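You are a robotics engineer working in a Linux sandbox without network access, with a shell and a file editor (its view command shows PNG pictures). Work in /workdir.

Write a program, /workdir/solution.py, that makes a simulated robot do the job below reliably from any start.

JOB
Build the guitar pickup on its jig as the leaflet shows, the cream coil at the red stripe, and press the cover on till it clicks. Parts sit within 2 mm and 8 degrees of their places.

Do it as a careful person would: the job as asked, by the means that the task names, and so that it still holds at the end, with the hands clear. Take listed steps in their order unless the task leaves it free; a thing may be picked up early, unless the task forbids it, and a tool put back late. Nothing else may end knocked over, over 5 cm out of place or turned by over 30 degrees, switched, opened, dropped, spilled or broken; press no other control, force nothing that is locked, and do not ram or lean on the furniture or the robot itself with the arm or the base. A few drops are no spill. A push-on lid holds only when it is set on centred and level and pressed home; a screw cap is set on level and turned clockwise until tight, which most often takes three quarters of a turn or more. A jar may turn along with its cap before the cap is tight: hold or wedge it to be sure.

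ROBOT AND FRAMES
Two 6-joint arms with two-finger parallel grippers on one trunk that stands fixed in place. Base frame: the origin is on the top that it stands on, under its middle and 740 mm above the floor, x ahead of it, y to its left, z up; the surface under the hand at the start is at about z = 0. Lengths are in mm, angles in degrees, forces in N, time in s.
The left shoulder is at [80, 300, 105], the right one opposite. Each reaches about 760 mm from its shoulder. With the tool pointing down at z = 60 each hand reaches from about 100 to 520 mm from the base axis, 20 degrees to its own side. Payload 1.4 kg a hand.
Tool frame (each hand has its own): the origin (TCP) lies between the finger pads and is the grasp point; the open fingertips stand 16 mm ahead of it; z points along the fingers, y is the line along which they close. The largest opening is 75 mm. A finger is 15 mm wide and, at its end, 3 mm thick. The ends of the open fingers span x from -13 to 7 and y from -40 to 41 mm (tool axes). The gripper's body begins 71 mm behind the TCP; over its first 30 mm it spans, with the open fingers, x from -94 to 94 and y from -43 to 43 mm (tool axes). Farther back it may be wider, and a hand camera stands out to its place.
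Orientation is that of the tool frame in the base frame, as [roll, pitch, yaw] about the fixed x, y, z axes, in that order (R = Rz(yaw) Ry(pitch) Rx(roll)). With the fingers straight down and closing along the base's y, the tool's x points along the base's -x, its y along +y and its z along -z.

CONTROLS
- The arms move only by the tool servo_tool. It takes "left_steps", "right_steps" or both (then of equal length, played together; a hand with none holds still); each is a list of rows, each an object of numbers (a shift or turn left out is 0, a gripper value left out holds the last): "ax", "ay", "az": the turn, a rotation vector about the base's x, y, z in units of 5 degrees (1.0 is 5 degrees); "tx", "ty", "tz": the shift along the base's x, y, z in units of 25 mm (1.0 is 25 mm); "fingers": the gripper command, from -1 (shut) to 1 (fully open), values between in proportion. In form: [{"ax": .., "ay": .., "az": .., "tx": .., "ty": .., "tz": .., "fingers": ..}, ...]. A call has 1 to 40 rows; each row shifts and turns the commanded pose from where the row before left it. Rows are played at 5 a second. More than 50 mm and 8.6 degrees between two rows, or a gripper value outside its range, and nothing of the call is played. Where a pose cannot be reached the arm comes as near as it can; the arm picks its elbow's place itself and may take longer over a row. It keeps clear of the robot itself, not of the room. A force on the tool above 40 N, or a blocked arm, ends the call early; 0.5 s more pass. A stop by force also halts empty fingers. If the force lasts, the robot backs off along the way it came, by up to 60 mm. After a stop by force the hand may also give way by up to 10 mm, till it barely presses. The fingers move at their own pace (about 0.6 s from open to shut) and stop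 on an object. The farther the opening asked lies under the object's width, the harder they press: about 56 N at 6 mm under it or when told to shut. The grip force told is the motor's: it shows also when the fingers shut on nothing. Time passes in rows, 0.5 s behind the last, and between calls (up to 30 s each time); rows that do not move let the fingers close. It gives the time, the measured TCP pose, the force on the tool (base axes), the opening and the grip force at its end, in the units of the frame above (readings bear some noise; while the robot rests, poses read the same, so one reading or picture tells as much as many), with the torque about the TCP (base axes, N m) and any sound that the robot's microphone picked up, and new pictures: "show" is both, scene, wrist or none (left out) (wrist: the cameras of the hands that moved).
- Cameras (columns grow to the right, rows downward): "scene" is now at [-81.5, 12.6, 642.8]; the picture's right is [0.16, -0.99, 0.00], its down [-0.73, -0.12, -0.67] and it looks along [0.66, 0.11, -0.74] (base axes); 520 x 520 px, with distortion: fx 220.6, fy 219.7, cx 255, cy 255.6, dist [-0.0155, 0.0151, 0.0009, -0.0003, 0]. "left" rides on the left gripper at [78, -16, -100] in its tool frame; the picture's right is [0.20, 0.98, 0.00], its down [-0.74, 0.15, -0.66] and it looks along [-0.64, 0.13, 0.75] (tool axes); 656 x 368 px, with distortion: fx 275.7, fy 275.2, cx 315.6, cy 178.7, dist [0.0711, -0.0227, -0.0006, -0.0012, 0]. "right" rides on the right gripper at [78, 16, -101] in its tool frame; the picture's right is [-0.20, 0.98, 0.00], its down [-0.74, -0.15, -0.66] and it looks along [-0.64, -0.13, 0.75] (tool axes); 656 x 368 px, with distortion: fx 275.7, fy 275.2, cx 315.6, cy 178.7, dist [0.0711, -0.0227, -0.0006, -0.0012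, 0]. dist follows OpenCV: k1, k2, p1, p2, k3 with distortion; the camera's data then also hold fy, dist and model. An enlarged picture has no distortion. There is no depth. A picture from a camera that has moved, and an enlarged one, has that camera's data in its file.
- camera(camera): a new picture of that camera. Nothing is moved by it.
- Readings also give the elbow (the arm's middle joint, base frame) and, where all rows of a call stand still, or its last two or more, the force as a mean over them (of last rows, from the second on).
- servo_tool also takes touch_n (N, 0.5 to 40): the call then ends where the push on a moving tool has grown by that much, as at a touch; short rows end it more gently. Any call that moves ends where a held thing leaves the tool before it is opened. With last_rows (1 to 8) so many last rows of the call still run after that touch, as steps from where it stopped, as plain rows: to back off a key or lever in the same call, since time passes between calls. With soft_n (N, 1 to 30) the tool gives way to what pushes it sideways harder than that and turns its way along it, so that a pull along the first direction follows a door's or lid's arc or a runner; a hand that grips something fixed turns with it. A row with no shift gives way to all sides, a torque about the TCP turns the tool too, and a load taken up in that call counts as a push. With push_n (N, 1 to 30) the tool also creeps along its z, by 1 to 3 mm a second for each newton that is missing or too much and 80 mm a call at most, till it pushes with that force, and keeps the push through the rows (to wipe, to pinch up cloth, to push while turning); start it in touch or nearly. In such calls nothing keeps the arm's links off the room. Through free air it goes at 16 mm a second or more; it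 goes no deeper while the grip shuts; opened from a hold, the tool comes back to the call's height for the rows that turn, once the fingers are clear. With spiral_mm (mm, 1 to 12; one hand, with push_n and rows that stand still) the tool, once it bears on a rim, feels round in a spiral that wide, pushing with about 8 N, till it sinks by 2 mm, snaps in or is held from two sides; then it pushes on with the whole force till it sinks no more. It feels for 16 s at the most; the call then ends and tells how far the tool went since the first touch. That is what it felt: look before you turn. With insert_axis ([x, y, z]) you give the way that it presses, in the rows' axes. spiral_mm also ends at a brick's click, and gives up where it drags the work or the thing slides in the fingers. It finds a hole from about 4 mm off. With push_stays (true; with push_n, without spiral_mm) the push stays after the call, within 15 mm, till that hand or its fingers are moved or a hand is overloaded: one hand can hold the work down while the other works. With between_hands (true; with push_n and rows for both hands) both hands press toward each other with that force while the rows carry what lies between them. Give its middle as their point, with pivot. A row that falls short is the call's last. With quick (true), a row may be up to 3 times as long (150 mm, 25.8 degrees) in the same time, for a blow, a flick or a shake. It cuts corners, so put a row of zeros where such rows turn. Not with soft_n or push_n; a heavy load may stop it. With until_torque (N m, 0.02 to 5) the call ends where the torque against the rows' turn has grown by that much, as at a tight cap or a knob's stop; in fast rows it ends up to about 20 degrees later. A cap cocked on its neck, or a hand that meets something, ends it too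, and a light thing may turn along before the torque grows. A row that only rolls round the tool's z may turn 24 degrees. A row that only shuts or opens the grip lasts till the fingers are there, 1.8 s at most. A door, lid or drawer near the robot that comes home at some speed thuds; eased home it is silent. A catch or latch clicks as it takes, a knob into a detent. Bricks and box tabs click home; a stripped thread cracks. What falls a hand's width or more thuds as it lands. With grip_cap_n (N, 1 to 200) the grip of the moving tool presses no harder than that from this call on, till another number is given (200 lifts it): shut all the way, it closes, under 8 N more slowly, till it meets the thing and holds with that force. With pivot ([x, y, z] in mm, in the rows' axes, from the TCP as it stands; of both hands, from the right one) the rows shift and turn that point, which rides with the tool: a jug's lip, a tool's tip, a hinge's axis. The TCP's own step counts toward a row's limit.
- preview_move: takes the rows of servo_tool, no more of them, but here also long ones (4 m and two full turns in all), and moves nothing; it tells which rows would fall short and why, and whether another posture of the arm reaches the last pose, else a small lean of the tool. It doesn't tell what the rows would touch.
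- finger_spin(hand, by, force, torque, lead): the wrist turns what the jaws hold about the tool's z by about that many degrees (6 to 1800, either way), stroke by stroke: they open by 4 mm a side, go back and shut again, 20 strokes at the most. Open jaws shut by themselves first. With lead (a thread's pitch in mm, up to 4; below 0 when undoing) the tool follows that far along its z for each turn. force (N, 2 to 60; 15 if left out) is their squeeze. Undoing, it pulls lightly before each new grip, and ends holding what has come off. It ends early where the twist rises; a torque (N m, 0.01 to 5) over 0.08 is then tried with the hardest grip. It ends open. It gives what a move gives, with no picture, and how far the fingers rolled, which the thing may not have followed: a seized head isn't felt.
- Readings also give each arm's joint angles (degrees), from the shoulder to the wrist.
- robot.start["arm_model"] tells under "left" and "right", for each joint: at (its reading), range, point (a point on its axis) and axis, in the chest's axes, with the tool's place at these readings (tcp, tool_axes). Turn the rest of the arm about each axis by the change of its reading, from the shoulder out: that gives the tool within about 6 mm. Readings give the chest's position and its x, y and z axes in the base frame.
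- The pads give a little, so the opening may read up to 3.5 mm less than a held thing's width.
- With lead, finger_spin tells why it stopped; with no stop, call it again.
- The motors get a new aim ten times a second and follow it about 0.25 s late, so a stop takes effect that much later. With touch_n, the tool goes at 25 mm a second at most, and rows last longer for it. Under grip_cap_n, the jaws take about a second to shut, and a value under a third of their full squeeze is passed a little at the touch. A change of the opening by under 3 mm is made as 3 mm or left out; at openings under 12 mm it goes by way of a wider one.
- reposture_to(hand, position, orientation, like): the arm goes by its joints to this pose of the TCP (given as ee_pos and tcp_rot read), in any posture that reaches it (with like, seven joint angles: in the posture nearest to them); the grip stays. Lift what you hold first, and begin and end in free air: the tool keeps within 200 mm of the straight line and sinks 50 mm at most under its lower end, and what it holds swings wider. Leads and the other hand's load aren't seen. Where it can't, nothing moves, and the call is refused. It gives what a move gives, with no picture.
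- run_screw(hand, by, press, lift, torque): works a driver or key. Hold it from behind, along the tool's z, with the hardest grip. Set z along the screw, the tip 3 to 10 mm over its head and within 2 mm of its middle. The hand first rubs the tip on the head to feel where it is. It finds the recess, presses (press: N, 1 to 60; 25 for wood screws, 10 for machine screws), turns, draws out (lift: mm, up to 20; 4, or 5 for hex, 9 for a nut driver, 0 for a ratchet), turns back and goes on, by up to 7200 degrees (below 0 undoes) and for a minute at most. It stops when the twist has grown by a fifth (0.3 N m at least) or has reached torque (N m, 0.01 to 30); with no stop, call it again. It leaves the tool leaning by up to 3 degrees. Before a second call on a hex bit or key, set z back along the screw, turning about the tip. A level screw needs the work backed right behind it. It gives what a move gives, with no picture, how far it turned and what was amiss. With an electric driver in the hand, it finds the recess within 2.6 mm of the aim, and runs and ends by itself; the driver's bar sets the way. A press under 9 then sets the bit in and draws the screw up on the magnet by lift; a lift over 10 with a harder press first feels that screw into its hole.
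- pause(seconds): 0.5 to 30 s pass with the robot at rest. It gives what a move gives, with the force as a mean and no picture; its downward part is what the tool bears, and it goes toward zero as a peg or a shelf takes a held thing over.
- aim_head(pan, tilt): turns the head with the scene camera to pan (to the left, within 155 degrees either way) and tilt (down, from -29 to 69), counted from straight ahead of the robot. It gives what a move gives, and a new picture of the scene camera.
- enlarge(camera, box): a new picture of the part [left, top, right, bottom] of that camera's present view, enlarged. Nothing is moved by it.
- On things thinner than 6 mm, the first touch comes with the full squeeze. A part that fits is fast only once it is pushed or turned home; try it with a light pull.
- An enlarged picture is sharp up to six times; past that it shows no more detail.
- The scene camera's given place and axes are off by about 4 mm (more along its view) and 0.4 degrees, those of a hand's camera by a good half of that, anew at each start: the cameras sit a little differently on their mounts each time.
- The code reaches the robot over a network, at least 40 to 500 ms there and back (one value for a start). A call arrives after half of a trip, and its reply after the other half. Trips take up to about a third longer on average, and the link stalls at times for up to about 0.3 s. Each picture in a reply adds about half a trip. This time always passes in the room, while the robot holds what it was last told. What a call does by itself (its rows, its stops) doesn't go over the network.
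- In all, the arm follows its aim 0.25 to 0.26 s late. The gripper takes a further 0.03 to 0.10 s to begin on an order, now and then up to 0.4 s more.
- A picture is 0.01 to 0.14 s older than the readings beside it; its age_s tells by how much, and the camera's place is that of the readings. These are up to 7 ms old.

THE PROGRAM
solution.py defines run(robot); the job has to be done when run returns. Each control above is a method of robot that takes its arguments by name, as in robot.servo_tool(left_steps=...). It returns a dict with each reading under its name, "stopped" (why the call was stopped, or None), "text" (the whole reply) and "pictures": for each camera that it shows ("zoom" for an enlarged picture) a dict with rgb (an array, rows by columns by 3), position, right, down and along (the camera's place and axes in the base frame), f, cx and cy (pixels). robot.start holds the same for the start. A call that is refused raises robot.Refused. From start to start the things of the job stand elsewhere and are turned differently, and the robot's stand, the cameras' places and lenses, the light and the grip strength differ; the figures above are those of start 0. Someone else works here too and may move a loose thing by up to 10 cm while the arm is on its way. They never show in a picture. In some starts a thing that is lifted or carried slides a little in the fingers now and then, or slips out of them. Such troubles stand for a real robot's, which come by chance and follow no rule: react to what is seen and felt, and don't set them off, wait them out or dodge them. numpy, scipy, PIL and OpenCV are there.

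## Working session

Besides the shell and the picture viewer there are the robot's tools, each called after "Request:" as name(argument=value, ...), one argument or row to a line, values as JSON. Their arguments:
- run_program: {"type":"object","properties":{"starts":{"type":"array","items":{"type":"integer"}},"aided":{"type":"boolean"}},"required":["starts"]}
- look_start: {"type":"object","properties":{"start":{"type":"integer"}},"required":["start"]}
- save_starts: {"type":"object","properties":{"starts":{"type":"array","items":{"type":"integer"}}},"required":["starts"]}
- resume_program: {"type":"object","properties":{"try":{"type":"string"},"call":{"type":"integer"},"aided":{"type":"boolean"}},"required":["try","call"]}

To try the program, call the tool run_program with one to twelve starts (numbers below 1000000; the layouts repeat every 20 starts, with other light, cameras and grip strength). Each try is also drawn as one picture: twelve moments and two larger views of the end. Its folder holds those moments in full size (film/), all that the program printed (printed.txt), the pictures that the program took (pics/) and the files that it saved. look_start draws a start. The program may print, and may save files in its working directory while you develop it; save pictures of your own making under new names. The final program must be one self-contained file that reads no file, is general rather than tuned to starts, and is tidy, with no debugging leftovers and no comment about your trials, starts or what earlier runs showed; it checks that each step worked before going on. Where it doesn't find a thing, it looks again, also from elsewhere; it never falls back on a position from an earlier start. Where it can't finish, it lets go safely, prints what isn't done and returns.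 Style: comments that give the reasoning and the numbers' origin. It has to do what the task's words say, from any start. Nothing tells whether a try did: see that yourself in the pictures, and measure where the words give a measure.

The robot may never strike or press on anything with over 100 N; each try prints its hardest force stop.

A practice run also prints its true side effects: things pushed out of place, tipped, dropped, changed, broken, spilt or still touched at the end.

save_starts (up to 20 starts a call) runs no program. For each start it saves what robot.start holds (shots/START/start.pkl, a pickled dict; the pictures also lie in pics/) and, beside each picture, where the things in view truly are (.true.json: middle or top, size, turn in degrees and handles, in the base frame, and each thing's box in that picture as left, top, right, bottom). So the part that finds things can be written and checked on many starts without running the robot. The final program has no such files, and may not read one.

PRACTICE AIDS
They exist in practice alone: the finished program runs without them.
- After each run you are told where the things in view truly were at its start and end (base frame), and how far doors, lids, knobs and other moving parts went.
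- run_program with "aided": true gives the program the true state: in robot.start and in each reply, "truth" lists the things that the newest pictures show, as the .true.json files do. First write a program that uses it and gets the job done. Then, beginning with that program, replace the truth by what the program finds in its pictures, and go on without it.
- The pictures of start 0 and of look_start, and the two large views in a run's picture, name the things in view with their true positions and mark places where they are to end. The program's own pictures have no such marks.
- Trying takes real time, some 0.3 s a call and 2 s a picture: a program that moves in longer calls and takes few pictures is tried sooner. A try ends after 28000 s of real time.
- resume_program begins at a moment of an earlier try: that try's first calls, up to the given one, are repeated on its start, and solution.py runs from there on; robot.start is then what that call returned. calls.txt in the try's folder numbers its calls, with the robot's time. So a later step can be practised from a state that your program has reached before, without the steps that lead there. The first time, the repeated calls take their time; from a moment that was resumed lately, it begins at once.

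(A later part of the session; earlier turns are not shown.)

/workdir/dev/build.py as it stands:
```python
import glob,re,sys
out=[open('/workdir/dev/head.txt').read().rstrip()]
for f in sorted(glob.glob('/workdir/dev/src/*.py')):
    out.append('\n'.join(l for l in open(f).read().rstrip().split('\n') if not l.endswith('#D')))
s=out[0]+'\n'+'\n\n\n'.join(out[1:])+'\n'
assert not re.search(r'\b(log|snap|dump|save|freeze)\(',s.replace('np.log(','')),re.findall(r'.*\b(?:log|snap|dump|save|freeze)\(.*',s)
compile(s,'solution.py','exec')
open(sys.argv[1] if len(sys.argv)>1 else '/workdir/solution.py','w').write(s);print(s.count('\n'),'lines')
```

```bash
cd /workdir; cat dev/src/h_table.py; sed -n 1,300p dev/src/i_job.py
```

```text
# ---------------------------------------------------------------- what is known of the table

# The coil board's blocks hold the baseplate, the magnet and the spacers at these places on it.
HOLDERS = {BASEPLATE: [at(-40, 45, 28.8)], MAGNET: [at(45, 45, 23)], SPACER: [at(45, -5, 23), at(45, -50, 23)]}


class Table:
    """The fixtures, the seats, the loose parts, and the walls and the clutter that are not to be touched.
    empty has the sightings that a closer look has not confirmed."""

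    def __init__(self):
        self.fixtures, self.seats, self.loose, self.walls, self.empty = [], [], [], [], []
        self.clutter = Relief()

    def seated(self):
        return [seat.part for seat in self.seats if seat.part]

    def things(self):
        return self.fixtures + self.seated() + [part for part in self.loose if part.sure > LIKELY]

    def resting(self, but=()):
        return [thing for thing in self.things() if thing.carrier is None and thing not in but]

    def bodies(self):
        """All that stands in a hand's way."""
        return self.resting() + self.walls + [self.clutter]

    def neighbours(self, part):
        """The loose parts within 12 mm of this one, the nearest first."""
        gaps = {other: other.gap(part.skin()).min() for other in self.loose if other is not part and other.sure > LIKELY}
        return sorted((other for other in gaps if gaps[other] < 12), key=gaps.get)

    def strike(self, part):
        self.loose.remove(part)
        self.empty.append(part.p)

    def board_of(self, kind):
        return self.fixtures[1 if kind in (POLE, COVER) else 2]

    def map(self, wide, top, lacking=None):
        """Takes all anew from the scene camera's pictures. Parts are sought round their boards, and all over
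        the table where some are not found or are known to be lacking. Tells whether the jig and the boards were found."""
        found = find_fixtures(top, self.fixtures, self.seated())
        if found is None:
            return False
        if not self.fixtures:
            self.fixtures, self.seats = found, seats_on(found[0])
        for old, new in zip(self.fixtures, found):
            if norm(new.corners() - old.corners()).max() > 1.5:
                shift = new.T @ inv(old.T)
                log('FIXTURE MOVED', offset(new.T, old.T))  #D
                for thing in [old] + self.seated() * (old.kind is JIG):
                    thing.T = shift @ thing.T
        leaflets = find_leaflet(wide)
        self.walls = leaflets + robot_bases()
        top.foreign |= grown(top.cover(self.walls + robot_parts()), 3)
        self.clutter = find_clutter(top, self.fixtures, leaflets)
        before, self.loose = self.loose, []
        for kind in (BASEPLATE, MAGNET, SPACER, BOBBIN, COVER, POLE):
            most = sum(seat.kind is kind and not seat.part for seat in self.seats)
            if not most:
                continue
            board = self.board_of(kind)
            expected = [part.T for part in before if part.kind is kind] + [board.T @ T for T in HOLDERS.get(kind, ())]
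            extra = 2 * (kind is POLE) + 2 * (kind is lacking)
            for rings in (3,) if kind is lacking else (1, 3):
                parts = detect(top, kind, cells_round(board.p, rings), 55, self.resting(), most + extra, self.clutter, (), expected)
                if kind is POLE or sum(part.sure > CLEAR for part in parts) >= most:
                    break
            for part in parts[:most] if kind is not POLE else ():
                part.sure = max(part.sure, LIKELY + 0.01)   # a big part is in the way even if poorly seen
            self.loose += [part for part in parts if part.sure > 0.7 or all(norm(part.p - p) > 4 for p in self.empty)]
        log('MAP', ' '.join('%s%s%.2f' % (nm(p)[:2], (p.colour or ' ')[0], p.sure) for p in self.loose))  #D
        snap(top, self.things()[3:], ())  #D
        return True

    def candidates(self, seat):
        """The loose parts that may be for this seat: the likely ones or else the doubtful, the surest first.
        Far from both its board and the jig, a sighting counts less."""
        def merit(part):
            away = min(norm(part.p - fixture.p) for fixture in (self.fixtures[0], self.board_of(part.kind)))
            return part.sure + part.checked + (part.colour == seat.colour) - max(0, away - 150) / 200

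        parts = sorted((part for part in self.loose if part.sure > DOUBTFUL and seat.takes(part)), key=merit)[::-1]
        return [part for part in parts if part.sure > LIKELY] or parts

    def open_seats(self, name):
        return [seat for seat in self.seats if seat.name == name and not seat.part]

    def intruders(self):
        """The loose parts that lie on the pickup or against it, the highest first."""
        back = inv(self.fixtures[0].T)
        parts = [part for part in self.loose if part.sure > LIKELY and
                 np.all(np.abs(carry(back, part.skin()) - 50 * EZ) < (45, 24, 27), axis=1).any()]
        return sorted(parts, key=lambda part: -part.p[2])

    def accept(self, part, seat):
        """Counts the part as seated if it sits in this seat or in one like it; tells whether it does."""
        for like in self.open_seats(seat.name):
            if like.takes(part) and like.holds(part):
                self.loose.remove(part)
                part.cov, like.part = spread(0.4, 0.2, 0.5, 0.1), part
                if part.kind is POLE:
                    part.T = like.T
                return True
        return False

    def revise(self, view, kind, place, reach, blind):
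        """Searches a hand's picture for things of that kind round the place. Each one found takes over from
        the nearest one known; gives those that were found."""
        old = [part for part in self.loose if part.kind is kind and norm((part.p - place)[:2]) < reach + kind.shape.radius]
        seen = []
        for new in detect(view, kind, [place], reach, self.resting(old), 4 if kind is POLE else max(1, len(old)),
                          self.clutter, blind, [part.T for part in old]):
            near = [part for part in old if part not in seen and norm((part.p - new.p)[:2]) < 6 + kind.shape.radius]
            # Two sightings at one place vouch for each other.
            vouched = any(part.sure > LIKELY and (kind is not POLE or norm(part.p - new.p) < 6) for part in near)
            if new.sure > ((LIKELY, DOUBTFUL) if kind is POLE else (CLEAR, LIKELY))[vouched]:
                part = min(near, key=lambda part: norm(part.p - new.p)) if near else new
                # Of the poses that look the same, the one nearest to the old keeps a chosen grip valid.
                part.T = min((new.T @ T for T in kind.alike), key=lambda T: norm(offset(T, part.T)[3:]))
                part.sure, part.cov, part.checked = max(new.sure, LIKELY + 0.01), new.cov, True
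                if kind is not BOBBIN or abs(part.T[2, 2]) > 0.7:   # a coil on its side hardly shows its flanges
                    part.colour = new.colour
                self.loose += [part] * (part is new)
                seen.append(part)
        return seen

    def spare_places(self, part):
        """Poses, with costs, on free and level ground near the jig in which the part lies more as its seat
        needs it. It may be let go tipped by 0.7 of the angle at which it would balance, and then drops flat."""
        heights = np.maximum(Relief(self.resting([part]) + self.walls).heights, self.clutter.heights)
        r, jig, spots = int(part.shape.radius + 20), self.fixtures[0], []
        grid = np.array(list(itertools.product(range(150, 400, 10), range(-330, 331, 10))))
        for p in grid[np.argsort(norm(grid - jig.p[:2] + [80, 0]))]:
            i, j = p - NEAR_CORNER
            ground = heights[i - r:i + r, j - r:j + r]
            if len(spots) < 3 and np.ptp(ground) < 0.5 and ground.max() < 14 and all(norm(p - s[:2]) > 60 for s in spots):
                spots.append(np.r_[p, ground.max()])
        present = levelled(part.T[:3, :3])
        most = min(42, 0.7 * np.degrees(np.arctan2(*part.kind.half[1:])))
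        faces = [(90, 0), (0, 2)] if part.kind is POLE else \
            [(0, 0)] + [(k * tip, cost) for tip, cost in ((most / 2, 0.5), (most, 1.2), (90, 8)) for k in SIGNS]
        turns = [(turn([0, 0, heading(jig.T[:3, 0]) + yaw]) @ turn([tip, 0, 0]), cost + abs(yaw) / 90)
                 for tip, cost in faces for yaw in (0, 45, -45, 90)] + [(present, 11)]
        return sorted(((pose(R, spot + (0.3 - (part.shape.corners @ R[2]).min()) * EZ), cost + 0.5 * k)
                       for k, spot in enumerate(spots) for R, cost in turns), key=lambda goal: goal[1])
# ---------------------------------------------------------------- the work

SAFE = 72.0     # travelling height of the hand's lowest point: the finished pickup stands 51 mm high
PATIENCE = 3600   # seconds after which the job is given up: four times what it takes
PARKED = np.array([-75.0, 0, 100, 80, 90, 0])   # folded, and swung outward
# The joints that may take up an error, the finest first: the wrist's have short levers and little play.
TEAMS = ([YAW], [PITCH], [PITCH, YAW], [PITCH, YAW, ROLL], [ELBOW, PITCH, YAW, ROLL], [BASE, PITCH, YAW, ROLL],
         [BASE, ELBOW, PITCH, YAW, ROLL])


class Impasse(Exception):
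    """There is no way to go on."""


def shows_poorly(part, T):
    """A hand that is to take a fallen pole looks along it, so that it is faint and may seem to stand; a hand
    that leans may have a board's edge in the way."""
    return fallen(part) or part.kind is POLE and angle(T[:3, 2], -EZ) > 20


class Course:
    """A frame that rides on the tool and the frame in the room that it is to meet, both from poses().

    span is the lever with which an error in yaw counts, 0 for a round thing."""

    def __init__(self, arm, poses, span):
        self.arm, self.poses, self.span = arm, poses, span

    def height(self):
        link, goal = self.poses()
        return (self.arm.T @ link)[2, 3] - goal[2, 3]

    def rise(self):
        link, goal = self.poses()
        q = self.arm.q + self.arm.bias
        end = self.arm.solve(goal @ inv(link), q)
        return self.arm.rise(q if end is None else end, link)

    def crossing(self, height):
        """The true joint angles at which the way down passes that height over the goal."""
        link, goal = self.poses()
        q, v = self.arm.q + self.arm.bias, self.rise()
        for _ in range(3):
            q = q - v * ((self.arm.chain(q)[0] @ link)[2, 3] - goal[2, 3] - height)
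        return q

    def go(self, height, **how):
        """A short way is left to the shoulder alone: it mends the shoulder's own slip, along the same arc."""
        dq = self.crossing(height) - self.arm.q - self.arm.bias
        if abs(self.height() - height) < 3.5 and not dq[ELBOW]:
            dq[PITCH] = 0
        self.arm.nudge(dq, together=True, **how)

    def correction(self, aim, play, slant):
        """(miss, joint steps that mend it). The miss is 1 at play mm aside or slant degrees of tilt."""
        link, goal = self.poses()
        T, J = self.arm.chain(self.crossing(aim))
        J = np.r_[J[:3] + np.radians(cross(J[3:].T, T[:3, :3] @ link[:3, 3])).T, J[3:]]
        along = J @ self.rise()
        W = np.array([1 / play, 1 / play, 0, 1 / slant, 1 / slant, np.radians(self.span) / play])
        e = offset(goal, T @ link)
        if not self.span:
            e[3:] = np.degrees(cross((T @ link)[:3, 2], goal[:3, 2]))
        A, b = W[:, None] * (J - np.outer(along, J[2]) / along[2]), W * e
        for team in TEAMS:
            dq = np.zeros(6)
            dq[team] = np.linalg.solve(A[:, team].T @ A[:, team] + 0.01 * np.eye(len(team)), A[:, team].T @ b)
            left = b - A @ dq
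            if norm(left[[0, 1, 5]]) < 0.55 and norm(left[3:5]) < 0.85:
                break
        miss = max(norm(b[[0, 1, 5]]), norm(b[3:5]))
        log('   error', e[[0, 1, 3, 4, 5]], 'h %.1f miss %.2f' % (self.height(), miss))  #D
        return miss, np.where(np.abs(dq) * norm(A.T) > 0.15, dq, 0)


class Job:
    def __init__(self, robot):
        self.robot, self.table = robot, Table()
        self.arms = [Arm(robot, hand) for hand in ("left", "right")]
        self.view, self.screens = None, []    # the last picture, and what may hide things in it
        self.stale, self.astray = True, None  # whether the map has to be made anew; the seat whose part is on its way
        self.failed, self.asides = [], []     # the tool's poses in failed grips; where parts have been set aside

    # ------------------------------------------------------------ looking

    def survey(self, lacking=None):
        """Maps the table with the scene camera, from another head pose if the first doesn't show it."""
        for arm in self.arms:
            self.park(arm)
        for pan, tilt in ((0, 60), (12, 52), (-12, 66)):
            wide = View(self.robot.aim_head(pan=pan, tilt=tilt)["pictures"]["scene"])
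            top = overhead([View(self.robot.enlarge(camera="scene", box=box)["pictures"]["zoom"])
                            for box in tiles_of(wide)])
            dump('survey', self, wide, top)  #D
            if self.table.map(wide, top, lacking):
                self.stale = False
                return
        raise Impasse("the jig and the two boards are not in sight")

    def look(self, arm, points=None, least=0, near=(), sought=None):
        """Takes a picture round the points, or a wide one, and corrects the held part, the arm and the
        near things by it. A sought thing, whose place is less sure, is searched for in it."""
        view = self.view = arm.picture(points, least)
        shown = [thing for thing in self.table.things() if view.shows(thing)]
        screens = self.screens = [(body, 0.7) for body in arm.blind] + [(thing, 0.2) for thing in shown]
        state = freeze(self, arm, view, near, sought)  #D
        if arm.held:
            self.look_in_hand(arm, view, screens)
        plate = self.table.seats[0]
        if plate.part in near:   # the jig's pins hold it within 0.5 mm, but its parallel edges could let the fit creep
            plate.part.T = plate.T
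        marks = [thing for thing in shown if thing.steady] + list(near)
        # A board's corner alone leaves the distance open; the size of big parts settles it.
        extras = [thing for thing in shown if points is None and thing.carrier is None and thing not in marks
                  and thing.kind in (BASEPLATE, BOBBIN, COVER) and view.sees(thing.p)][:3]
        free = {thing: thing.cov for thing in list(near) + extras}
        priors, cov = {body: body.T for body in [arm, *shown, *near]}, arm.J @ arm.doubt @ arm.J.T
        for wider in (1, 6, None):
            if wider is None:
                snap(view, marks, screens, state, fit)  #D
                raise Trouble("the jig or a board is not where it was")
            fit = seek(view, arm, wider * cov, marks + extras, screens, free)
            # A true fit confirms 0.6 to 0.9 of the fixtures' edges.
            if sum(fit.count[thing] * (fit.share[thing] - 0.42) for thing in marks if thing.steady) > -4:
                break
            log('   POOR', shares(fit))  #D
            for body, T in priors.items():
                body.T = T
        if sought:
            prior = sought.T
            seek(view, sought, sought.cov + spread(1.5, 0.5), [sought], screens)
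            fit = Fit({arm: cov, sought: sought.cov} | free, [(view, body, screens) for body in marks + [sought]],
                      (4, 3, 2.5, 2), priors | {sought: prior})
        before = arm.bias  #D
        arm.trust(fit.cov[arm])
        if sum(count * fit.share[thing] for thing, count in fit.count.items() if thing.kind is not POLE) > 30:
            arm.anchor = arm.bias
        elif np.abs(arm.bias - arm.anchor).max() > 4:   # a lone pole is too faint a guide to be followed far
            arm.bias = arm.anchor
            raise Trouble("the hand has lost its bearings")
        log('   look', least, 'dbias', arm.bias - before, shares(fit), 'sd', np.sqrt(np.diag(fit.cov[arm]))[:3])  #D
        if points is None: log('   bias', arm.hand, arm.q.round(), arm.bias)  #D
        snap(view, list(fit.count) + ([arm.held] if arm.held else []), screens, state, fit)  #D
        for thing in extras:
            thing.T = priors[thing]
        if points is None:
            arm.doubt += np.eye(6) * 0.25 ** 2   # a wide picture can mistake edges that lie 2 mm apart
            # Where one fixture fits poorly, it has been pushed a little, and is mapped anew after this move.
            self.stale |= any(fit.count[thing] > 60 and fit.share[thing] < 0.52 for thing in self.table.fixtures)
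        return fit

    def look_in_hand(self, arm, view, screens):
        """Fits the held part close to where it was taken; where that fits worse than before, it has slid."""
        part, R, y = arm.held, both(arm.T[:3, :3]), arm.T[:3, 1]
        tight = R @ np.diag(np.square([0.2, 0.15, 0.25, 1.0, 1.5, 1.0])) @ R.T
        # It may sink between the pads by some millimetres, or swivel on them by some degrees.
        sinks = 2.5 * np.r_[EZ - y[2] * y, 0, 0, 0]
        swivels = 8 * np.r_[np.radians(cross(y, part.p - carry(arm.T, (TIP - 3) * EZ))), y]
        loose = 3 * tight + np.outer(sinks, sinks) + np.outer(swivels, swivels)
        fit = Fit({part: tight}, [(view, part, screens)], priors={part: arm.T @ arm.taken})
        share, link = fit.share[part], part.link
        log('   held', offset(part.link, arm.taken), round(share, 2), int(fit.count[part]))  #D
        if share < 0.8 * part.share:
            fit = seek(view, part, loose, [part], screens)
            log('   slid?', offset(part.link, arm.taken), round(fit.share[part], 2), int(fit.count[part]))  #D
            if fit.share[part] > (max(share + 0.2, 0.6) if part.kind is POLE else share + 0.08):
                log('   SLID')  #D
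                arm.taken, part.share = part.link, fit.share[part]
            else:
                part.link = link

    def refine(self, arm, part):
        """Takes a close picture of the part; tells whether a big one is in it about where it was thought."""
        before = part.T
        fit = self.look(arm, part.p + circle(part.shape.radius + 14, 0), 280, sought=None if part.kind is POLE else part)
        if fit.share[part] > 0.55:
            part.checked, part.sure = True, 1.0
            log('  found', nm(part), offset(part.T, before), round(fit.share[part], 2))  #D
        else:
            part.T = before
        return fit.share[part] > 0.55

    def confirm(self, arm, part):
        """Finds the part anew with the camera of the hand that hovers over it, and the big parts beside it,
        which the fingers have to pass. One that isn't there is struck off the map, unless it has been seen
        from close by and is now half hidden, or is a pole, which may show but faintly."""
        self.look(arm)
        for other in self.table.neighbours(part):
            if other.kind is not POLE and not other.checked and self.view.sees(other.p, 30):
                self.refine(arm, other)
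        if self.refine(arm, part) or part.checked and shows_poorly(part, arm.T):
            return True
        before = part.T  #D
        dump('inspect', self, arm, part)  #D
        seen = self.table.revise(self.view, part.kind, part.p, 25, arm.blind)
        log('  revised', part in seen, offset(part.T, before), [(p.colour, round(p.sure, 2), round(getattr(p, 'value', 0), 2)) for p in seen])  #D
        snap(self.view, seen, ())  #D
        if part in seen or part.checked and (part.kind is POLE or share_in_sight(self.view, part, self.screens) < 0.65):
            return True
        self.table.strike(part)
        return False

    def locate(self, part, seat):
        """Fits the part to the last picture: in the seat, or else standing out of it or tipped. Tells whether
        it is there in one of these ways."""
        screens = [screen for screen in self.screens if screen[0] is not part]
        if part.kind is POLE:
            starts = [(raised(seat.T, h), spread(0.15, 0.7, 1, 0.8)) for h in (0, 2.5, 5, 7.5, 10, 12.5)]
        else:
            tips = [(k * roll, 0, 0) for roll in (8, 18) for k in SIGNS] + [(0, k * pitch, 0) for pitch in (3, 7) for k in SIGNS]
            starts = [(seat.T, spread(0.5, 0.7, 1, 0.3))]
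            for T in (seat.T @ pose(turn(tip)) for tip in tips):
                sunk = part.shape.corners[:, 2].min() - (part.shape.corners @ T[2, :3]).min()
                starts.append((raised(T, sunk), spread(1.2, 5, 2, 1)))
        results = []
        for part.T, cov in starts:
            share = Fit({part: cov}, [(self.view, part, screens)], (5, 4, 3, 2.5, 2)).share[part]
            log('     locate', offset(part.T, seat.T), round(share, 2))  #D
            # A part that is askew has more ways to fit by chance.
            results.append((share + 0.07 * (not results), share, part.T))
        _, share, part.T = max(results, key=lambda result: result[0])
        part.cov = spread(0.7, 2, 1.5, 0.5)
        snap(self.view, [part], self.screens)  #D
        log('  PLACED', offset(part.T, seat.T), round(share, 2))  #D
        if part.kind is POLE and (seat.holds(part) or share < 0.55):
            # Of a seated pole little more shows than of the hole's own rim, so the colours have to tell.
            part.T = seat.T
            if angle(self.view.p - part.p, EZ) > 68:   # a grazing view shows little of the flange
                return share > 0.6 and filling(self.view, seat, screens) == seat.colour
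            if not covered(self.view, seat, screens):
                return filling(self.view, seat, screens) == seat.colour
            found = detect(self.view, POLE, [part.p + 11 * EZ], 22, self.table.resting([part]), 1, self.table.clutter,
                           self.view.carrier.blind)
            log('  COVERED', [(p.p - part.p, p.T[2, 2], p.sure, p.colour) for p in found])  #D
            part.T = (found + [part])[0].T
            return not seat.holds(part) and seat.error(part)[0] < 25
        return share > 0.5 and seat.colour in (None, colour_of(self.view, part, screens))

    def inspect(self, seat):
        """Looks at the pickup from above for a part that has gone astray, and may have fallen on it or into place."""
        arm = self.hover(seat.T[:3, 3])
        if arm is None:
            return
        self.look(arm, None, 0, seat.supports())
        self.look(arm, carry(self.table.fixtures[0].T, rect(130, 90, 40)), 200, seat.supports())
        dump('astray', self, arm, seat)  #D
        for like in self.table.open_seats(seat.name):
            part = Thing(seat.kind, like.T)
            part.colour, part.checked = seat.colour, True
            if self.locate(part, like):
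                self.table.loose = [other for other in self.table.loose
                                    if other.kind is not part.kind or norm(other.p - part.p) > 10] + [part]
                self.table.accept(part, like)
                return
        self.table.revise(self.view, seat.kind, seat.T[:3, 3], 50, arm.blind)

    def sweep(self, kind, cell):
        """Searches a square of the table with a hand's camera."""
        if arm := self.hover(cell):
            self.look(arm)
            self.look(arm, cell + circle(70, 0), 300)
            dump('sweep', self, arm, cell)  #D
            seen = self.table.revise(self.view, kind, cell, 55, arm.blind)
            log('SWEEP', cell, [(p.colour, p.p, round(p.sure, 2)) for p in seen])  #D

    # ------------------------------------------------------------ moving

    def outline(self, arm, opening=None):
        """Points on the hand and on what it holds, in tool axes."""
        X = hand_points(max(arm.opening, opening or 0))[0]
        return np.r_[X, carry(arm.held.link, arm.held.shape.corners)] if arm.held else X

    def lifted(self, arm, q, X):
        """These joint angles, with the hand raised till its lowest point is at the travelling height."""
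        for _ in range(12):
            lack = SAFE - carry(arm.chain(q)[0], X)[:, 2].min()
            if lack < 1:
                break
            q = q + min(lack, 15) * arm.rise(q)
        return q

    def travel(self, arm, goal, opening=None, then=()):
        """Goes up and over, to the travelling height above these true joint angles. Where the leaflet or the
        robot is in the way, the arm folds for the swing."""
        for other in self.arms:
            if other is not arm and not then:
                self.park(other)
        X = self.outline(arm, opening)
        a, b = self.lifted(arm, arm.q + arm.bias, X), self.lifted(arm, goal, X)

        def room(q):
            return min(clearance(carry(arm.chain(q)[0], X), self.table.walls).min(), arm.room(q))

        ways = []
        for fold in (0, 0.3, 0.6, 1):
            c, d = (q + fold * (PARKED - q) * [0, 1, 1, 1, 0, 0] for q in (a, b))
            over = [self.lifted(arm, q, X) for q in np.linspace(c, d, 9)]
            ways.append((min(room(q) for q in over), over[::2]))
            if ways[-1][0] > min(11, room(a) - 1, room(b) - 1):
                break
```

```bash
cd /workdir; sed -n 301,700p dev/src/i_job.py; cat dev/src/j_run.py; cat dev/lib.py
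```

```text
        if fold: log('FOLDED', [round(way[0]) for way in ways])  #D
        arm.follow([a, *max(ways, key=lambda way: way[0])[1], b, *then], opening)

    def park(self, arm):
        """Folds the arm and swings it outward, out of the scene camera's and the other arm's way."""
        if np.abs(arm.q - PARKED).max() > 10:
            self.travel(arm, np.r_[arm.q[BASE], PARKED[1:]], then=[PARKED])

    def hover(self, place, axis=None):
        """Brings the nearest hand that gets there over the place, open, for a look; if it can, the camera looks
        across the axis. Gives its arm, or None."""
        X = hand_points(OPEN)[0]
        for arm in sorted(self.arms, key=lambda arm: norm(arm.points[BASE] - place)):
            out = (place - arm.points[BASE]) * [1, 1, 0]
            yaw = heading(out)
            across = 0 if axis is None else np.clip((heading(axis) - yaw) % 180 - 90, -65, 65)
            for twist, lean, back in ((across, 0, 0), (0, 0, 0), (0, 15, 20), (0, -20, -15), (0, 25, 60), (0, -30, -40)):
                T = pose(tool_down(yaw + twist, lean), place * [1, 1, 0] - back * unit(out) + (SAFE + TIP + 4) * EZ)
                q = arm.posture(T)
                if q is not None and q[ELBOW] > 14 and min(arm.room(q), clearance(carry(T, X), self.table.walls).min()) > 11:
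                    self.travel(arm, q, OPEN)
                    return arm
        return None

    def steer(self, course, hover, aim, play, slant, look):
        """Brings the course's way down true, hover mm over its goal. The readings guide the joints, but
        only a picture ends it. Gives up where a big miss does not shrink."""
        arm, blind, misses = course.arm, 1, []
        for _ in range(60):
            miss, dq = course.correction(aim, play, slant)
            height = course.height()
            placed = -1.5 < height - hover < 3.5
            if blind and (miss * play < 2.5 and placed or blind > 2):
                look()
                blind = 0
                continue
            if miss < 1 and placed:
                return True
            blind += 1
            # The elbow raises or lowers the hand by 5 mm a degree, so it needs room underneath.
            room = 6 if dq[ELBOW] or miss * play > 4 else 0
            if height < hover - 1.5 + room / 2 or miss < 1:
                course.go(hover + 0.5 + room)
                continue
            misses.append(miss * play)
            if len(misses) > 4 and min(misses[-4:]) > max(5, 0.7 * misses[-5]):
                break
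            climb = hover + 0.5 + room - height - arm.J[2] @ dq
            arm.nudge(dq + course.rise() * climb * (not -2.5 - room < climb < 1.5))
        return False

    def settle(self, course, height, within):
        """Goes to that height. The shoulder sticks and slips by 1.5 mm, so a long way is aimed short."""
        band = course.arm.band.copy()
        for _ in range(6):
            left = course.height() - height
            if abs(left) < within:
                return
            course.go(height + (1.6 - within) * (left > 4), pace=0.6)
        course.arm.band = band   # something bears, which is no friction to be learned

    def bear_down(self, course):
        """Goes down slowly, aiming 3.5 mm under the goal, till the part bears on something."""
        for k in range(4):
            before = course.height()
            course.go(-3.5, pace=0.4, learn=False)
            if course.height() < -0.3 or k and before - course.height() < 0.4:
                break

    # ------------------------------------------------------------ taking and placing

    def take(self, part, grip):
        """Closes the hand, which hovers over the part, on it."""
        arm = grip.arm
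        # A lying pole's highlight would draw a loose fit aside.
        shift = 0.35 if fallen(part) else 0.7
        part.cov = spread(shift, 0.5, 1.0, 0.15) if lies_flat(part.T) else spread(shift, 1.5, 1.0, 0.5)
        course, fits = Course(arm, lambda: (TIPS, part.T @ grip.link @ TIPS), 25), []

        def look(least=280):
            return self.look(arm, np.r_[part.corners(), carry(part.T @ grip.link, [TIP * EZ])], least, [part])

        def watch():
            """The part's fit stays about as good as it was, unless the part is moved or knocked over."""
            fit = look()
            if fit.count[part] > 15:
                fits.append(fit.share[part])
                if fits[-1] < (0.6 * max(fits) if max(fits) > 0.55 else 0.25 * (part.kind is not POLE)):
                    raise Trouble("the part is no longer there")

        depth = part.corners()[:, 2].max() - course.poses()[1][2, 3]
        for _ in range(3):
            if not self.steer(course, depth + 7, 0, 0.9, 2.5, watch):
                raise Trouble("the hand does not come over the part")
            self.settle(course, 0, grip.slack)
            watch()
            self.settle(course, 0, grip.slack + 0.3)
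            if course.correction(0, 2.5, 6)[0] < 1 and course.height() < grip.slack + 1:
                break
            log('AGAIN')  #D
            course.go(depth + 8)
        else:
            raise Trouble("the fingers do not come down round the part")
        arm.grip(0)
        log('  closed', arm.opening, grip.width)  #D
        # The pads give, so that the opening reads 1 to 2 mm under the width.
        if not max(1.5, grip.width - 3.5) < arm.opening < grip.width + 1.5:
            if arm.opening < 1.5 and sum(norm(T[:3, 3] - arm.p) < 25 for T in self.failed) > 1:
                self.table.strike(part)
            arm.grip(grip.opening)
            raise Trouble("the fingers have not closed on the part")
        part.T = arm.T @ grip.settled(part, inv(arm.T) @ part.T)
        part.cov = spread(0.4, 1.0, 1.0, 0.2)
        part.share, part.origin = look(200).share[part], part.T
        if part.share < 0.6:   # a faint part doesn't keep the fit from drifting off the fingers' middle
            part.T = arm.T @ grip.settled(part, inv(arm.T) @ part.T)
        part.ride(arm)
        arm.held, arm.taken, arm.width = part, part.link, arm.opening
        log('  link', offset(part.link, inv(grip.link)), round(part.share, 2))  #D

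    def bring(self, arm, goals, leniences):
        """Carries the held part over the best of the goals, and gives that."""
        part = arm.held
        for lenience in leniences:
            best = best_place(arm, part.kind, inv(part.link), arm.width + 1, goals, self.table.bodies(), lenience)
            if best:
                break
        else:
            raise Trouble("there is no way to set the part down")
        if lenience: log('LENIENT', lenience)  #D
        _, goal, alike = best
        arm.taken = part.link = part.link @ inv(alike)
        self.travel(arm, arm.posture(goal @ inv(part.link)))
        return goal

    def release(self, arm):
        """Opens the fingers 2.5 mm to each side of the part and draws them up clear of it."""
        part, arm.held = arm.held, None
        part.ride(None)
        if arm.adrift:   # after a press, the hand would shoot down as it opens
            arm.resync()
        arm.grip(min(OPEN, arm.width + 6.5))
        # With one finger over the other, the part may have come to lie on the lower one.
        out = np.linalg.solve(arm.J, np.r_[-arm.T[:3, 2], 0, 0, 0])
        arm.nudge(22 * (out if abs(arm.T[2, 1]) > 0.3 else arm.rise(arm.q + arm.bias, TIPS)), pace=1.2, together=True)

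    def set_aside(self, arm):
        """Sets the held part down on free ground; a pole so that a hand can take it from there to its seat."""
        part, bodies = arm.held, self.table.bodies()
        goals = self.table.spare_places(part)
        for seat in [seat for seat in self.table.seats if part.kind is POLE and seat.takes(part) and not seat.part][:1]:
            goals = [(goal, cost + 6 * (plan(self.arms, Thing(POLE, goal), seat.goals(), bodies, (), 0, 3.3) is None))
                     for goal, cost in goals if cost < 2.1] + [(goal, cost) for goal, cost in goals if cost > 10]
        # A place that has been tried before has not helped.
        goals = [(goal, cost + 3 * repeats(goal, self.asides)) for goal, cost in goals] + [(part.origin, 16)]
        goal = self.bring(arm, sorted(goals, key=lambda goal: goal[1]), (0, 1, 3, 50))
        self.asides.append(goal)
        log('ASIDE', goal[:3, 3], goal[2, :3])  #D
        self.look(arm)
        course = Course(arm, lambda: (part.link, goal), 0 if part.kind is POLE else 15)
        self.steer(course, 12, 0, 2.0, 3.0, lambda: self.look(arm))
        self.settle(course, 0.3, 1.0)
        self.release(arm)
        part.T, part.cov, part.checked = pose(levelled(goal[:3, :3]), part.p), spread(4, 1.5, 5, 2), False
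        part.T = (Relief(self.table.resting([part])).landings(part, part.p + EZ) + [part.T])[0]

    def place(self, arm, seat):
        """Sets the held part into its seat. One that comes to lie askew stays a loose part."""
        part = arm.held
        drop = self.bring(arm, seat.goals(), (0, 0.8, 1.6))[2, 3] - seat.T[2, 3]
        foot = at(z=part.shape.corners[:, 2].min())
        course = Course(arm, lambda: (part.link @ foot, seat.T @ foot), 0 if part.kind is POLE else part.kind.half[0])
        near = seat.supports()
        self.look(arm, None, 0, near)

        def look():
            return self.look(arm, np.r_[part.corners(), carry(seat.parent.part.T, rect(84, 36, 0))], 200, near)

        arm.clicked = False
        for _ in range(3):
            if not self.steer(course, seat.hover, seat.aim, seat.play, 2.0 if part.kind is POLE else 1.3, look):
                raise Trouble("the part does not come over its place")
            if seat.colour == "cream":
                part.colour = colour_of(self.view, part, self.screens)
                if not seat.takes(part):
                    raise Trouble("this is the other coil")
            if drop:
                self.settle(course, drop, 1.3)
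            else:
                self.bear_down(course)
            arm.doubt += np.eye(6) * 0.15 ** 2
            look()
            course.correction(drop, 1, 1)  #D
            if course.height() < seat.caught and (part.kind is not COVER or self.press(arm)):
                break
            log('NOT IN')  #D
            if part.kind is POLE and MOUTH + 0.7 < course.height() < MOUTH + 4:
                # Its foot lies on the coil, which tells what a picture can't: its place along the line of sight.
                ray = part.p - self.view.p
                part.T = nudged(part.T, np.r_[ray / ray[2] * (MOUTH - course.height()), 0, 0, 0])
                arm.taken = part.link
            if arm.adrift:
                arm.resync()
            course.go(seat.hover + 1)
        else:
            raise Trouble("the part does not go in")
        if part.kind is COVER:   # the click has told that it is home
            part.T = seat.T
            self.table.accept(part, seat)
            return self.release(arm)
        self.release(arm)
        arm.grip(OPEN)   # narrow fingers can hide the part
        part.T = seat.T
        look()
        dump('placed', self, arm, part, seat)  #D
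        if not self.locate(part, seat):
            raise Trouble("the part is not to be seen in its place")
        self.table.accept(part, seat)

    def press(self, arm):
        """Presses the held cover down, ever harder, till it clicks; a push fit takes 24 N at the most."""
        for force in (10, 20, 30):
            try:
                arm.adrift = True
                arm.play([arm.aim] * 8, push_n=force, push_stays=True)
            except Trouble:
                if not arm.clicked:
                    raise
            if arm.clicked:
                break
        return arm.clicked

    # ------------------------------------------------------------ the whole job

    def source(self, seat):
        """The parts that may be for this seat. Where there are none, the scene camera searches all the table, then
        the hands' cameras do square by square, from the part's board and the jig outward; all that twice."""
        board, jig = self.table.board_of(seat.kind).p, seat.T[:3, 3]
        cells = sorted(cells_round(board, 4), key=lambda cell: min(norm(cell - board), norm(cell - jig) + 100))
        while not (parts := self.table.candidates(seat)):
            log('SEARCH', seat.searches, len(cells))  #D
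            rounds, step = divmod(seat.searches, len(cells) + 1)
            seat.searches += 1
            if rounds == 2:
                raise Impasse("no %s is to be found" % seat.name)
            if step:
                self.sweep(seat.kind, cells[step - 1])
            else:
                self.table.empty = [] if rounds else self.table.empty
                self.survey(seat.kind)
        return parts

    def choose(self, seat):
        """(part, grip, whether it goes straight to the seat) for the next move; no grip asks for a closer look.

        What has fallen on the jig comes first. Where no grip serves both for taking and for placing, the
        part is only set aside in a better pose; where none takes it, its nearest neighbour is."""
        parts = self.table.intruders()[:1] or self.source(seat)
        options = [(part, True, 0) for part in parts if seat.takes(part) and (part.kind is POLE or abs(part.T[2, 2]) > 0.7)]
        options += [(part, False, 0) for part in parts + self.table.neighbours(parts[0])]
        for part, direct, lenience in options + [(part, False, by) for by in (0.8, 1.8) for part in parts]:
            goals = seat.goals() if direct else self.table.spare_places(part)
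            grip = plan(self.arms, part, goals, self.table.bodies(), self.failed, lenience)
            if grip and not part.checked and shows_poorly(part, part.T @ grip.link):
                return part, None, direct
            if grip or not (direct or part.checked):
                return part, grip, direct
        raise Trouble("no grip takes the " + seat.name)

    def fill(self, seat):
        """One move toward filling the seat."""
        part, grip, direct = self.choose(seat)
        before = part.T
        if grip:
            arm = grip.arm
            log('grip', nm(part), part.p, part.T[2, :3], direct, arm.hand, 'cost %.1f' % grip.cost, grip.width, grip.opening, 'tool', (part.T @ grip.link)[:3, 1:3].T.ravel())  #D
            # A leaning hand sees the part only from back along its own axis.
            T = part.T @ grip.link
            q = arm.posture(T @ at(z=-60)) if angle(T[:3, 2], -EZ) > 12 else None
            self.failed.append(T)
            self.travel(arm, arm.posture(T) if q is None or arm.room(q) < 10 else q, grip.opening)
            self.failed.pop()
        elif not (arm := self.hover(part.p, part.T[:3, 2] if fallen(part) else None)):
            return self.table.strike(part)
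        if not grip: log('NO GRIP; inspecting', part.p)  #D
        if not self.confirm(arm, part) or self.table.accept(part, seat) or not grip or direct and not seat.takes(part):
            return
        T = part.T @ grip.link
        if norm(offset(part.T, before)[3:]) > 8 or pose_cost(arm, T, grip.opening, self.table.bodies(), grip.lenience + 0.4) is None:
            log('REPLAN')  #D
            return
        self.failed.append(T)
        self.take(part, grip)
        self.failed.pop()
        self.astray = seat
        if direct:
            self.place(arm, seat)
        else:
            self.set_aside(arm)
        self.astray = None

    def recover(self):
        """After trouble: sets down what a hand still holds, maps the table anew, and looks for a lost part on the jig."""
        for arm in self.arms:
            if arm.adrift:
                arm.resync()
            if arm.held and arm.holds():
                self.set_aside(arm)
            elif arm.held:
                self.table.loose.remove(arm.held)
                arm.held, self.table.empty = None, []
        if self.stale:
            self.survey()
        if self.astray:
            self.astray.searches = 0
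            self.inspect(self.astray)
            self.astray = None

    def build(self):
        for arm in self.arms:
            arm.calibrate()
        self.recover()
        while seat := next((seat for seat in self.table.seats if not seat.part), None):
            log('==', self.table.seats.index(seat), seat.name, 'try', seat.tries, 'call', self.robot.n, 't', self.robot.t, 'cpu %d' % time.process_time())  #D
            save(self, 's%d_%d.pkl' % (self.table.seats.index(seat), seat.tries), self.robot)  #D
            seat.tries += 1
            if seat.tries > 40 or max(arm.time for arm in self.arms) > PATIENCE:
                raise Impasse("the %s does not go into its place" % seat.name)
            try:
                self.recover()
                if not seat.part:
                    self.fill(seat)
            except Trouble as trouble:
                log('TROUBLE', trouble, 'call', self.robot.n)  #D
                self.stale = True

    def finish(self):
        """Sets down what is still held and folds both arms away."""
        for arm in self.arms * 3:
            try:
                if arm.held and arm.holds():
                    self.set_aside(arm)
                arm.held = None
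                self.park(arm)
            except Trouble:
                continue
def run(robot):
    robot = Counting(robot)  #D
    job = Job(robot)
    try:
        job.build()
    except Impasse as why:
        print("Stopped: %s." % why)
    job.finish()
    missing = [seat.name for seat in job.table.seats if not seat.part]
    log('END', missing, robot.t, 'cpu %d' % time.process_time(), 'MB', __import__('resource').getrusage(0).ru_maxrss // 1024)  #D
    print("Not done: " + ", ".join(missing) if missing else "The pickup is built.")
import glob,os,pickle,json,time,sys
os.environ.setdefault('OMP_NUM_THREADS','1');os.environ.setdefault('OPENBLAS_NUM_THREADS','1')
_d=os.path.dirname(os.path.abspath(__file__))
for _f in sorted(glob.glob(_d+'/src/*.py')): exec(compile(open(_f).read(),_f,'exec'))
cv2.setNumThreads(1)
np.set_printoptions(precision=2,suppress=True,linewidth=170)
sys.path.insert(0,_d)
from show import tiles
def loadpic(f):
    p=json.load(open(f[:-4]+'.json'));p['rgb']=cv2.imread(f)[...,::-1];return p
def draw(view,bodies,screens=(),up=1,gamma=.75,im=None):
    if im is None:
        im=cv2.resize(view.rgb,None,fx=up,fy=up,interpolation=cv2.INTER_CUBIC);im=(255*(im/255.)**gamma).astype(np.uint8)
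    C=[(0,255,0),(255,0,255),(0,255,255),(255,255,0),(255,80,0),(80,120,255)]
    for k,b in enumerate(bodies):
        rows,uv,n=seen_edges(view,b,screens,most=3000)
        for u,v in np.round((uv+.5)*up-.5).astype(int): im[v,u]=C[k%6]; im[v,min(u+1,im.shape[1]-1)]=C[k%6]
    return im
def rd(S,h): return pose(Rotation.from_euler('xyz',S[h+'_tcp_rot'],degrees=True).as_matrix(),S[h+'_ee_pos'])
_log=[None,0]
def log(*a):
    if _log[0] is None: _log[0]=open('log.txt','w')
    print(*a,file=_log[0],flush=True)
def shares(fit): return ' '.join('%s %.2f/%d'%(nm(b),fit.share[b],n) for b,n in fit.count.items() if n>=1)
def nm(b): return [k for k,v in globals().items() if isinstance(v,Kind) and v is getattr(b,'kind',0)][0].lower() if hasattr(b,'kind') else 'finger'
def freeze(job,*rest):
    import io;f=io.BytesIO();save((job,)+rest,f,job.robot);return f.getvalue()
def snap(view,bodies,screens,state=None,fit=None):
    if not os.environ.get('NOSNAP'):
        os.makedirs('o',exist_ok=True);_log[1]+=1
        cv2.imwrite('o/%03d.jpg'%_log[1],draw(view,bodies,screens)[...,::-1],[1,92]);log('      snap',_log[1])
        if state and (sum(fit.share[b]*n for b,n in fit.count.items())<.5*sum(fit.count.values())) and len(glob.glob('o/*.pkl'))<70: open('o/%03d.pkl'%_log[1],'wb').write(state)
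def from_truth(start,jig_xy):
    L=json.load(open(glob.glob(f'/workdir/runs/00[34]_start{start}/truth.json')[0]));out=[Thing(JIG,at(*jig_xy,0,-90),steady=True),Thing(POLE_BOARD,at(jig_xy[0]+5,jig_xy[1]-205,0,-90),steady=True)]
    for t in L:
        n=t['name'];c=t['centre']
        for key,kind in (('baseplate',BASEPLATE),('magnet',MAGNET),('spacer',SPACER),('bobbin',BOBBIN),('cover',COVER),('pole',POLE),('coil parts',COIL_BOARD)):
            if key in n:
                T=at(*c,t['yaw'])
                if kind is POLE and t['tilt']>80: T=T@pose(turn([90,0,0]));T[2,3]=14.4 if c[2]>8 else 2.4
                if kind is COIL_BOARD: T[2,3]=0
                if kind is BOBBIN: T[2,3]=17.5 if c[2]>12 else 5.5
                out.append(Thing(kind,T,n.split()[0] if kind in(BOBBIN,POLE) else None,kind is COIL_BOARD))
    return out
LIMIT=2300
class Watchdog(BaseException): pass
class Counting:
    def __init__(s,r): s.t0=time.time();s.r=r;s.n=0;s.start=r.start;s.Refused=r.Refused;s.t=0
    def __getattr__(s,k):
        def f(**a):
            if s.n>1800 or time.time()-s.t0>LIMIT: raise Watchdog('WATCHDOG %d calls %d s'%(s.n,time.time()-s.t0))
            s.n+=1;r=getattr(s.r,k)(**a);s.t=r.get('t',s.t);s.last=r;return r
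        return f
def _named():
    d={k:v for k,v in globals().items() if isinstance(v,(Kind,))}
    d.update({k+'.shape':v.shape for k,v in list(d.items())});d.update({'F%d'%k:f for k,f in enumerate(FINGERS)});d['PALM']=PALM;return d
def save(obj,f,robot):
    ids={id(v):k for k,v in _named().items()};ids[id(robot) if robot is not None else 0]="robot"
    P=pickle.Pickler(open(f,'wb') if isinstance(f,str) else f);P.persistent_id=lambda o:ids.get(id(o));P.dump(obj)
def load(f,robot=None):
    d=_named();d['robot']=robot
    U=pickle.Unpickler(open(f,'rb'));U.persistent_load=lambda k:d[k];return U.load()

def _vget(s): return {k:v for k,v in s.__dict__.items() if k not in('image','maps')}
def _vset(s,d): s.__dict__.update(d);s.image=cv2.GaussianBlur(s.rgb.astype(np.float32),(0,0),.7)
View.__getstate__=_vget;View.__setstate__=_vset
def survey_data(s):
    d=pickle.load(open(glob.glob(f'/workdir/runs/02[34]_start{s}/survey.pkl')[0],'rb'))
    return View(d['scene']),[View(p) for p in d['tiles']],d['truth']
def dump(name,job,*rest):
    if not os.environ.get('NOSNAP'):
        os.makedirs('o',exist_ok=True);open('o/%03d_%s.pkl'%(_log[1],name),'wb').write(freeze(job,*rest))
Relief.__getstate__=lambda s:{'z':__import__('zlib').compress(s.heights.tobytes(),1),'shape':s.heights.shape}
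def _rset(s,d): s.heights=d['heights'] if 'heights' in d else np.frombuffer(__import__('zlib').decompress(d['z']),np.float32).reshape(d['shape']).copy()
Relief.__setstate__=_rset
def note_band(arm,q,dq,brief,lead,learn):
    with open('bands.txt','a') as f: f.write(json.dumps([arm.hand,bool(learn),arm.held is not None]+[np.round(x,3).tolist() for x in(q,dq,brief*1.,lead,arm.q-q,arm.T[:3,3])])+'\n')
def _aset(s,d):
    s.__dict__.update(d)
    if 'palm' in d: s.blind=d['fingers']+[d['palm']]
Arm.__setstate__=_aset
```

```bash
cd /workdir; python3 dev/build.py /tmp/built.py; cat dev/t_plan.py; cat dev/t_placed.py; (timeout 250 python3 dev/t_map.py 2 4 6 2>&1 | tail -30)
```

```text
2430 lines
import sys; sys.path.insert(0,'/workdir/dev')
import os; os.environ['NOSNAP']='1'
from lib import *
import lib; lib.log=lambda *a:0
for f in sys.argv[1:]:
    job=load(f);k=int(os.path.basename(f)[1:].split('_')[0]);seat=job.table.seats[k];t=time.time()
    part,grip,direct=job.choose(seat)
    if not grip: print(f,'no grip');continue
    T=part.T@grip.link;arm=grip.arm
    goals=seat.goals() if direct else job.table.spare_places(part)
    c,goal,alike=best_place(arm,part.kind,grip.link,grip.width,goals,[b for b in job.table.bodies() if b is not part],grip.lenience)
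    G=goal@alike@grip.link
    print(f[5:],nm(part),part.p,part.T[2,:3],direct,arm.hand,'cost %.1f w %.0f len %.1f'%(grip.cost,grip.width,grip.lenience),'tool y,z',T[:3,1],T[:3,2],'tipz %.1f'%carry(T,[TIP*EZ])[0,2],'| goal',goal[:3,3],goal[2,:3],'z',G[:3,2],'%.1f'%c,'%.1fs'%(time.time()-t))
import sys; sys.path.insert(0,'/workdir/dev')
import os;os.environ['NOSNAP']='1'
from lib import *
import lib
from multiprocessing import Pool
def one(f):
    lib._log[0]=open('/dev/null','w')
    job,arm,part,seat=load(f)
    if part.kind is not POLE: return
    tb=job.table;view=job.view;t=time.time()
    ok=job.locate(part,seat);sh=Fit({part:spread(.15,.7,1,.8)},[(view,part,[s for s in job.screens if s[0] is not part])],(5,4,3,2.5,2)).share[part]
    part.T=seat.T
    known=tb.fixtures+tb.seated()+[part]
    tb.clutter=Relief()
    s=detect(view,POLE,[seat.T[:3,3]+11*EZ],22,known,1,tb.clutter,arm.blind)
    return f[5:-11],tb.seats.index(seat),ok,round(sh,2),[(round(float(p.sure),2),p.colour,(p.p-seat.T[:3,3]).round().tolist(),round(float(p.T[2,2]),1)) for p in s],round(time.time()-t,1)
if __name__=='__main__':
    with Pool(2) as P: R=[r for r in P.map(one,sorted(glob.glob('runs/03[12]*/o/*placed.pkl'))) if r]
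    print(len(R),np.mean([r[-1] for r in R]))
    for r in R:
        if r[3]<.5 or r[4] and r[4][0][0]>.42 or not r[2]: print(*r)
2 !m0.71/0.00[0,0,0] t0/0 !s0.70/0.00[0,0,0] t0/0 !s0.69/0.00[0,0,0] t0/0 b0.76/1.16 b0.75/0.23 !p0.68/1.25[-4,,2,,7] t0/0 p0.48/0.10 !p0.39/0.22[,99,,,2,-19] t89/0 !p0.37/0.22[108,,22,-19] t89/0 MISS [] | 22
4 !m0.73/0.00[,0,-1,,0] t0/0 !s0.67/0.00[-1,,0,,0] t0/0 !s0.67/0.00[0,0,0] t0/0 b0.83/1.51 b0.71/0.27 !p0.66/1.15[,,0,-67,,,0] t0/0 p0.49/0.13 MISS [] | 20
6 !m0.72/0.00[0,0,0] t0/0 !s0.67/0.00[0,0,0] t0/0 !s0.67/0.00[0,0,0] t0/0 b0.78/1.47 b0.77/0.29 !p0.42/0.04[,,0,-13,,-7] t89/0 !p0.39/0.00[18,-3,-7] t89/0 MISS [] | 18
```

```bash
cd /workdir; for f in runs/033_start4/s9_1.pkl runs/033_start2/s5_1.pkl runs/033_start2/s11_9.pkl runs/032_start17/s17_1.pkl; do echo $f; timeout 100 python3 dev/t_plan.py $f 2>&1 | tail -12; done
```

```text
runs/033_start4/s9_1.pkl
033_start4/s9_1.pkl pole [ 289.99 -283.88    9.  ] [ 0. -0.  1.] True right cost 0.0 w 5 len 0.0 tool y,z [-0.  1. -0.] [ 0. -0. -1.] tipz 12.0 | goal [297.97  24.41  54.99] [-0.  0.  1.] z [ 0.  0. -1.] 0.2 4.4s
runs/033_start2/s5_1.pkl
033_start2/s5_1.pkl bobbin [160.8   81.05   8.65] [0. 1. 0.] False left cost 0.0 w 67 len 0.0 tool y,z [0.71 0.71 0.  ] [-0.  0. -1.] tipz 2.8 | goal [160.    80.     8.95] [0. 1. 0.] z [-0.  0. -1.] 8.2 1.0s
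runs/033_start2/s11_9.pkl
033_start2/s11_9.pkl pole [169.51  72.06   2.38] [0. 1. 0.] False left cost 0.0 w 5 len 0.0 tool y,z [0.01 1.   0.  ] [-0.  0. -1.] tipz 0.6 | goal [170.    70.     2.68] [0. 1. 0.] z [ 0.  0. -1.] 0.2 4.7s
runs/032_start17/s17_1.pkl
032_start17/s17_1.pkl pole [ 166.7  -369.21    2.39] [-0.  1.  0.] False right cost 9.3 w 5 len 0.8 tool y,z [-0.35  0.94 -0.  ] [ 0.  0. -1.] tipz 0.6 | goal [180.   -70.     2.68] [0. 1. 0.] z [-0.  0. -1.] 0.1 2.2s
```

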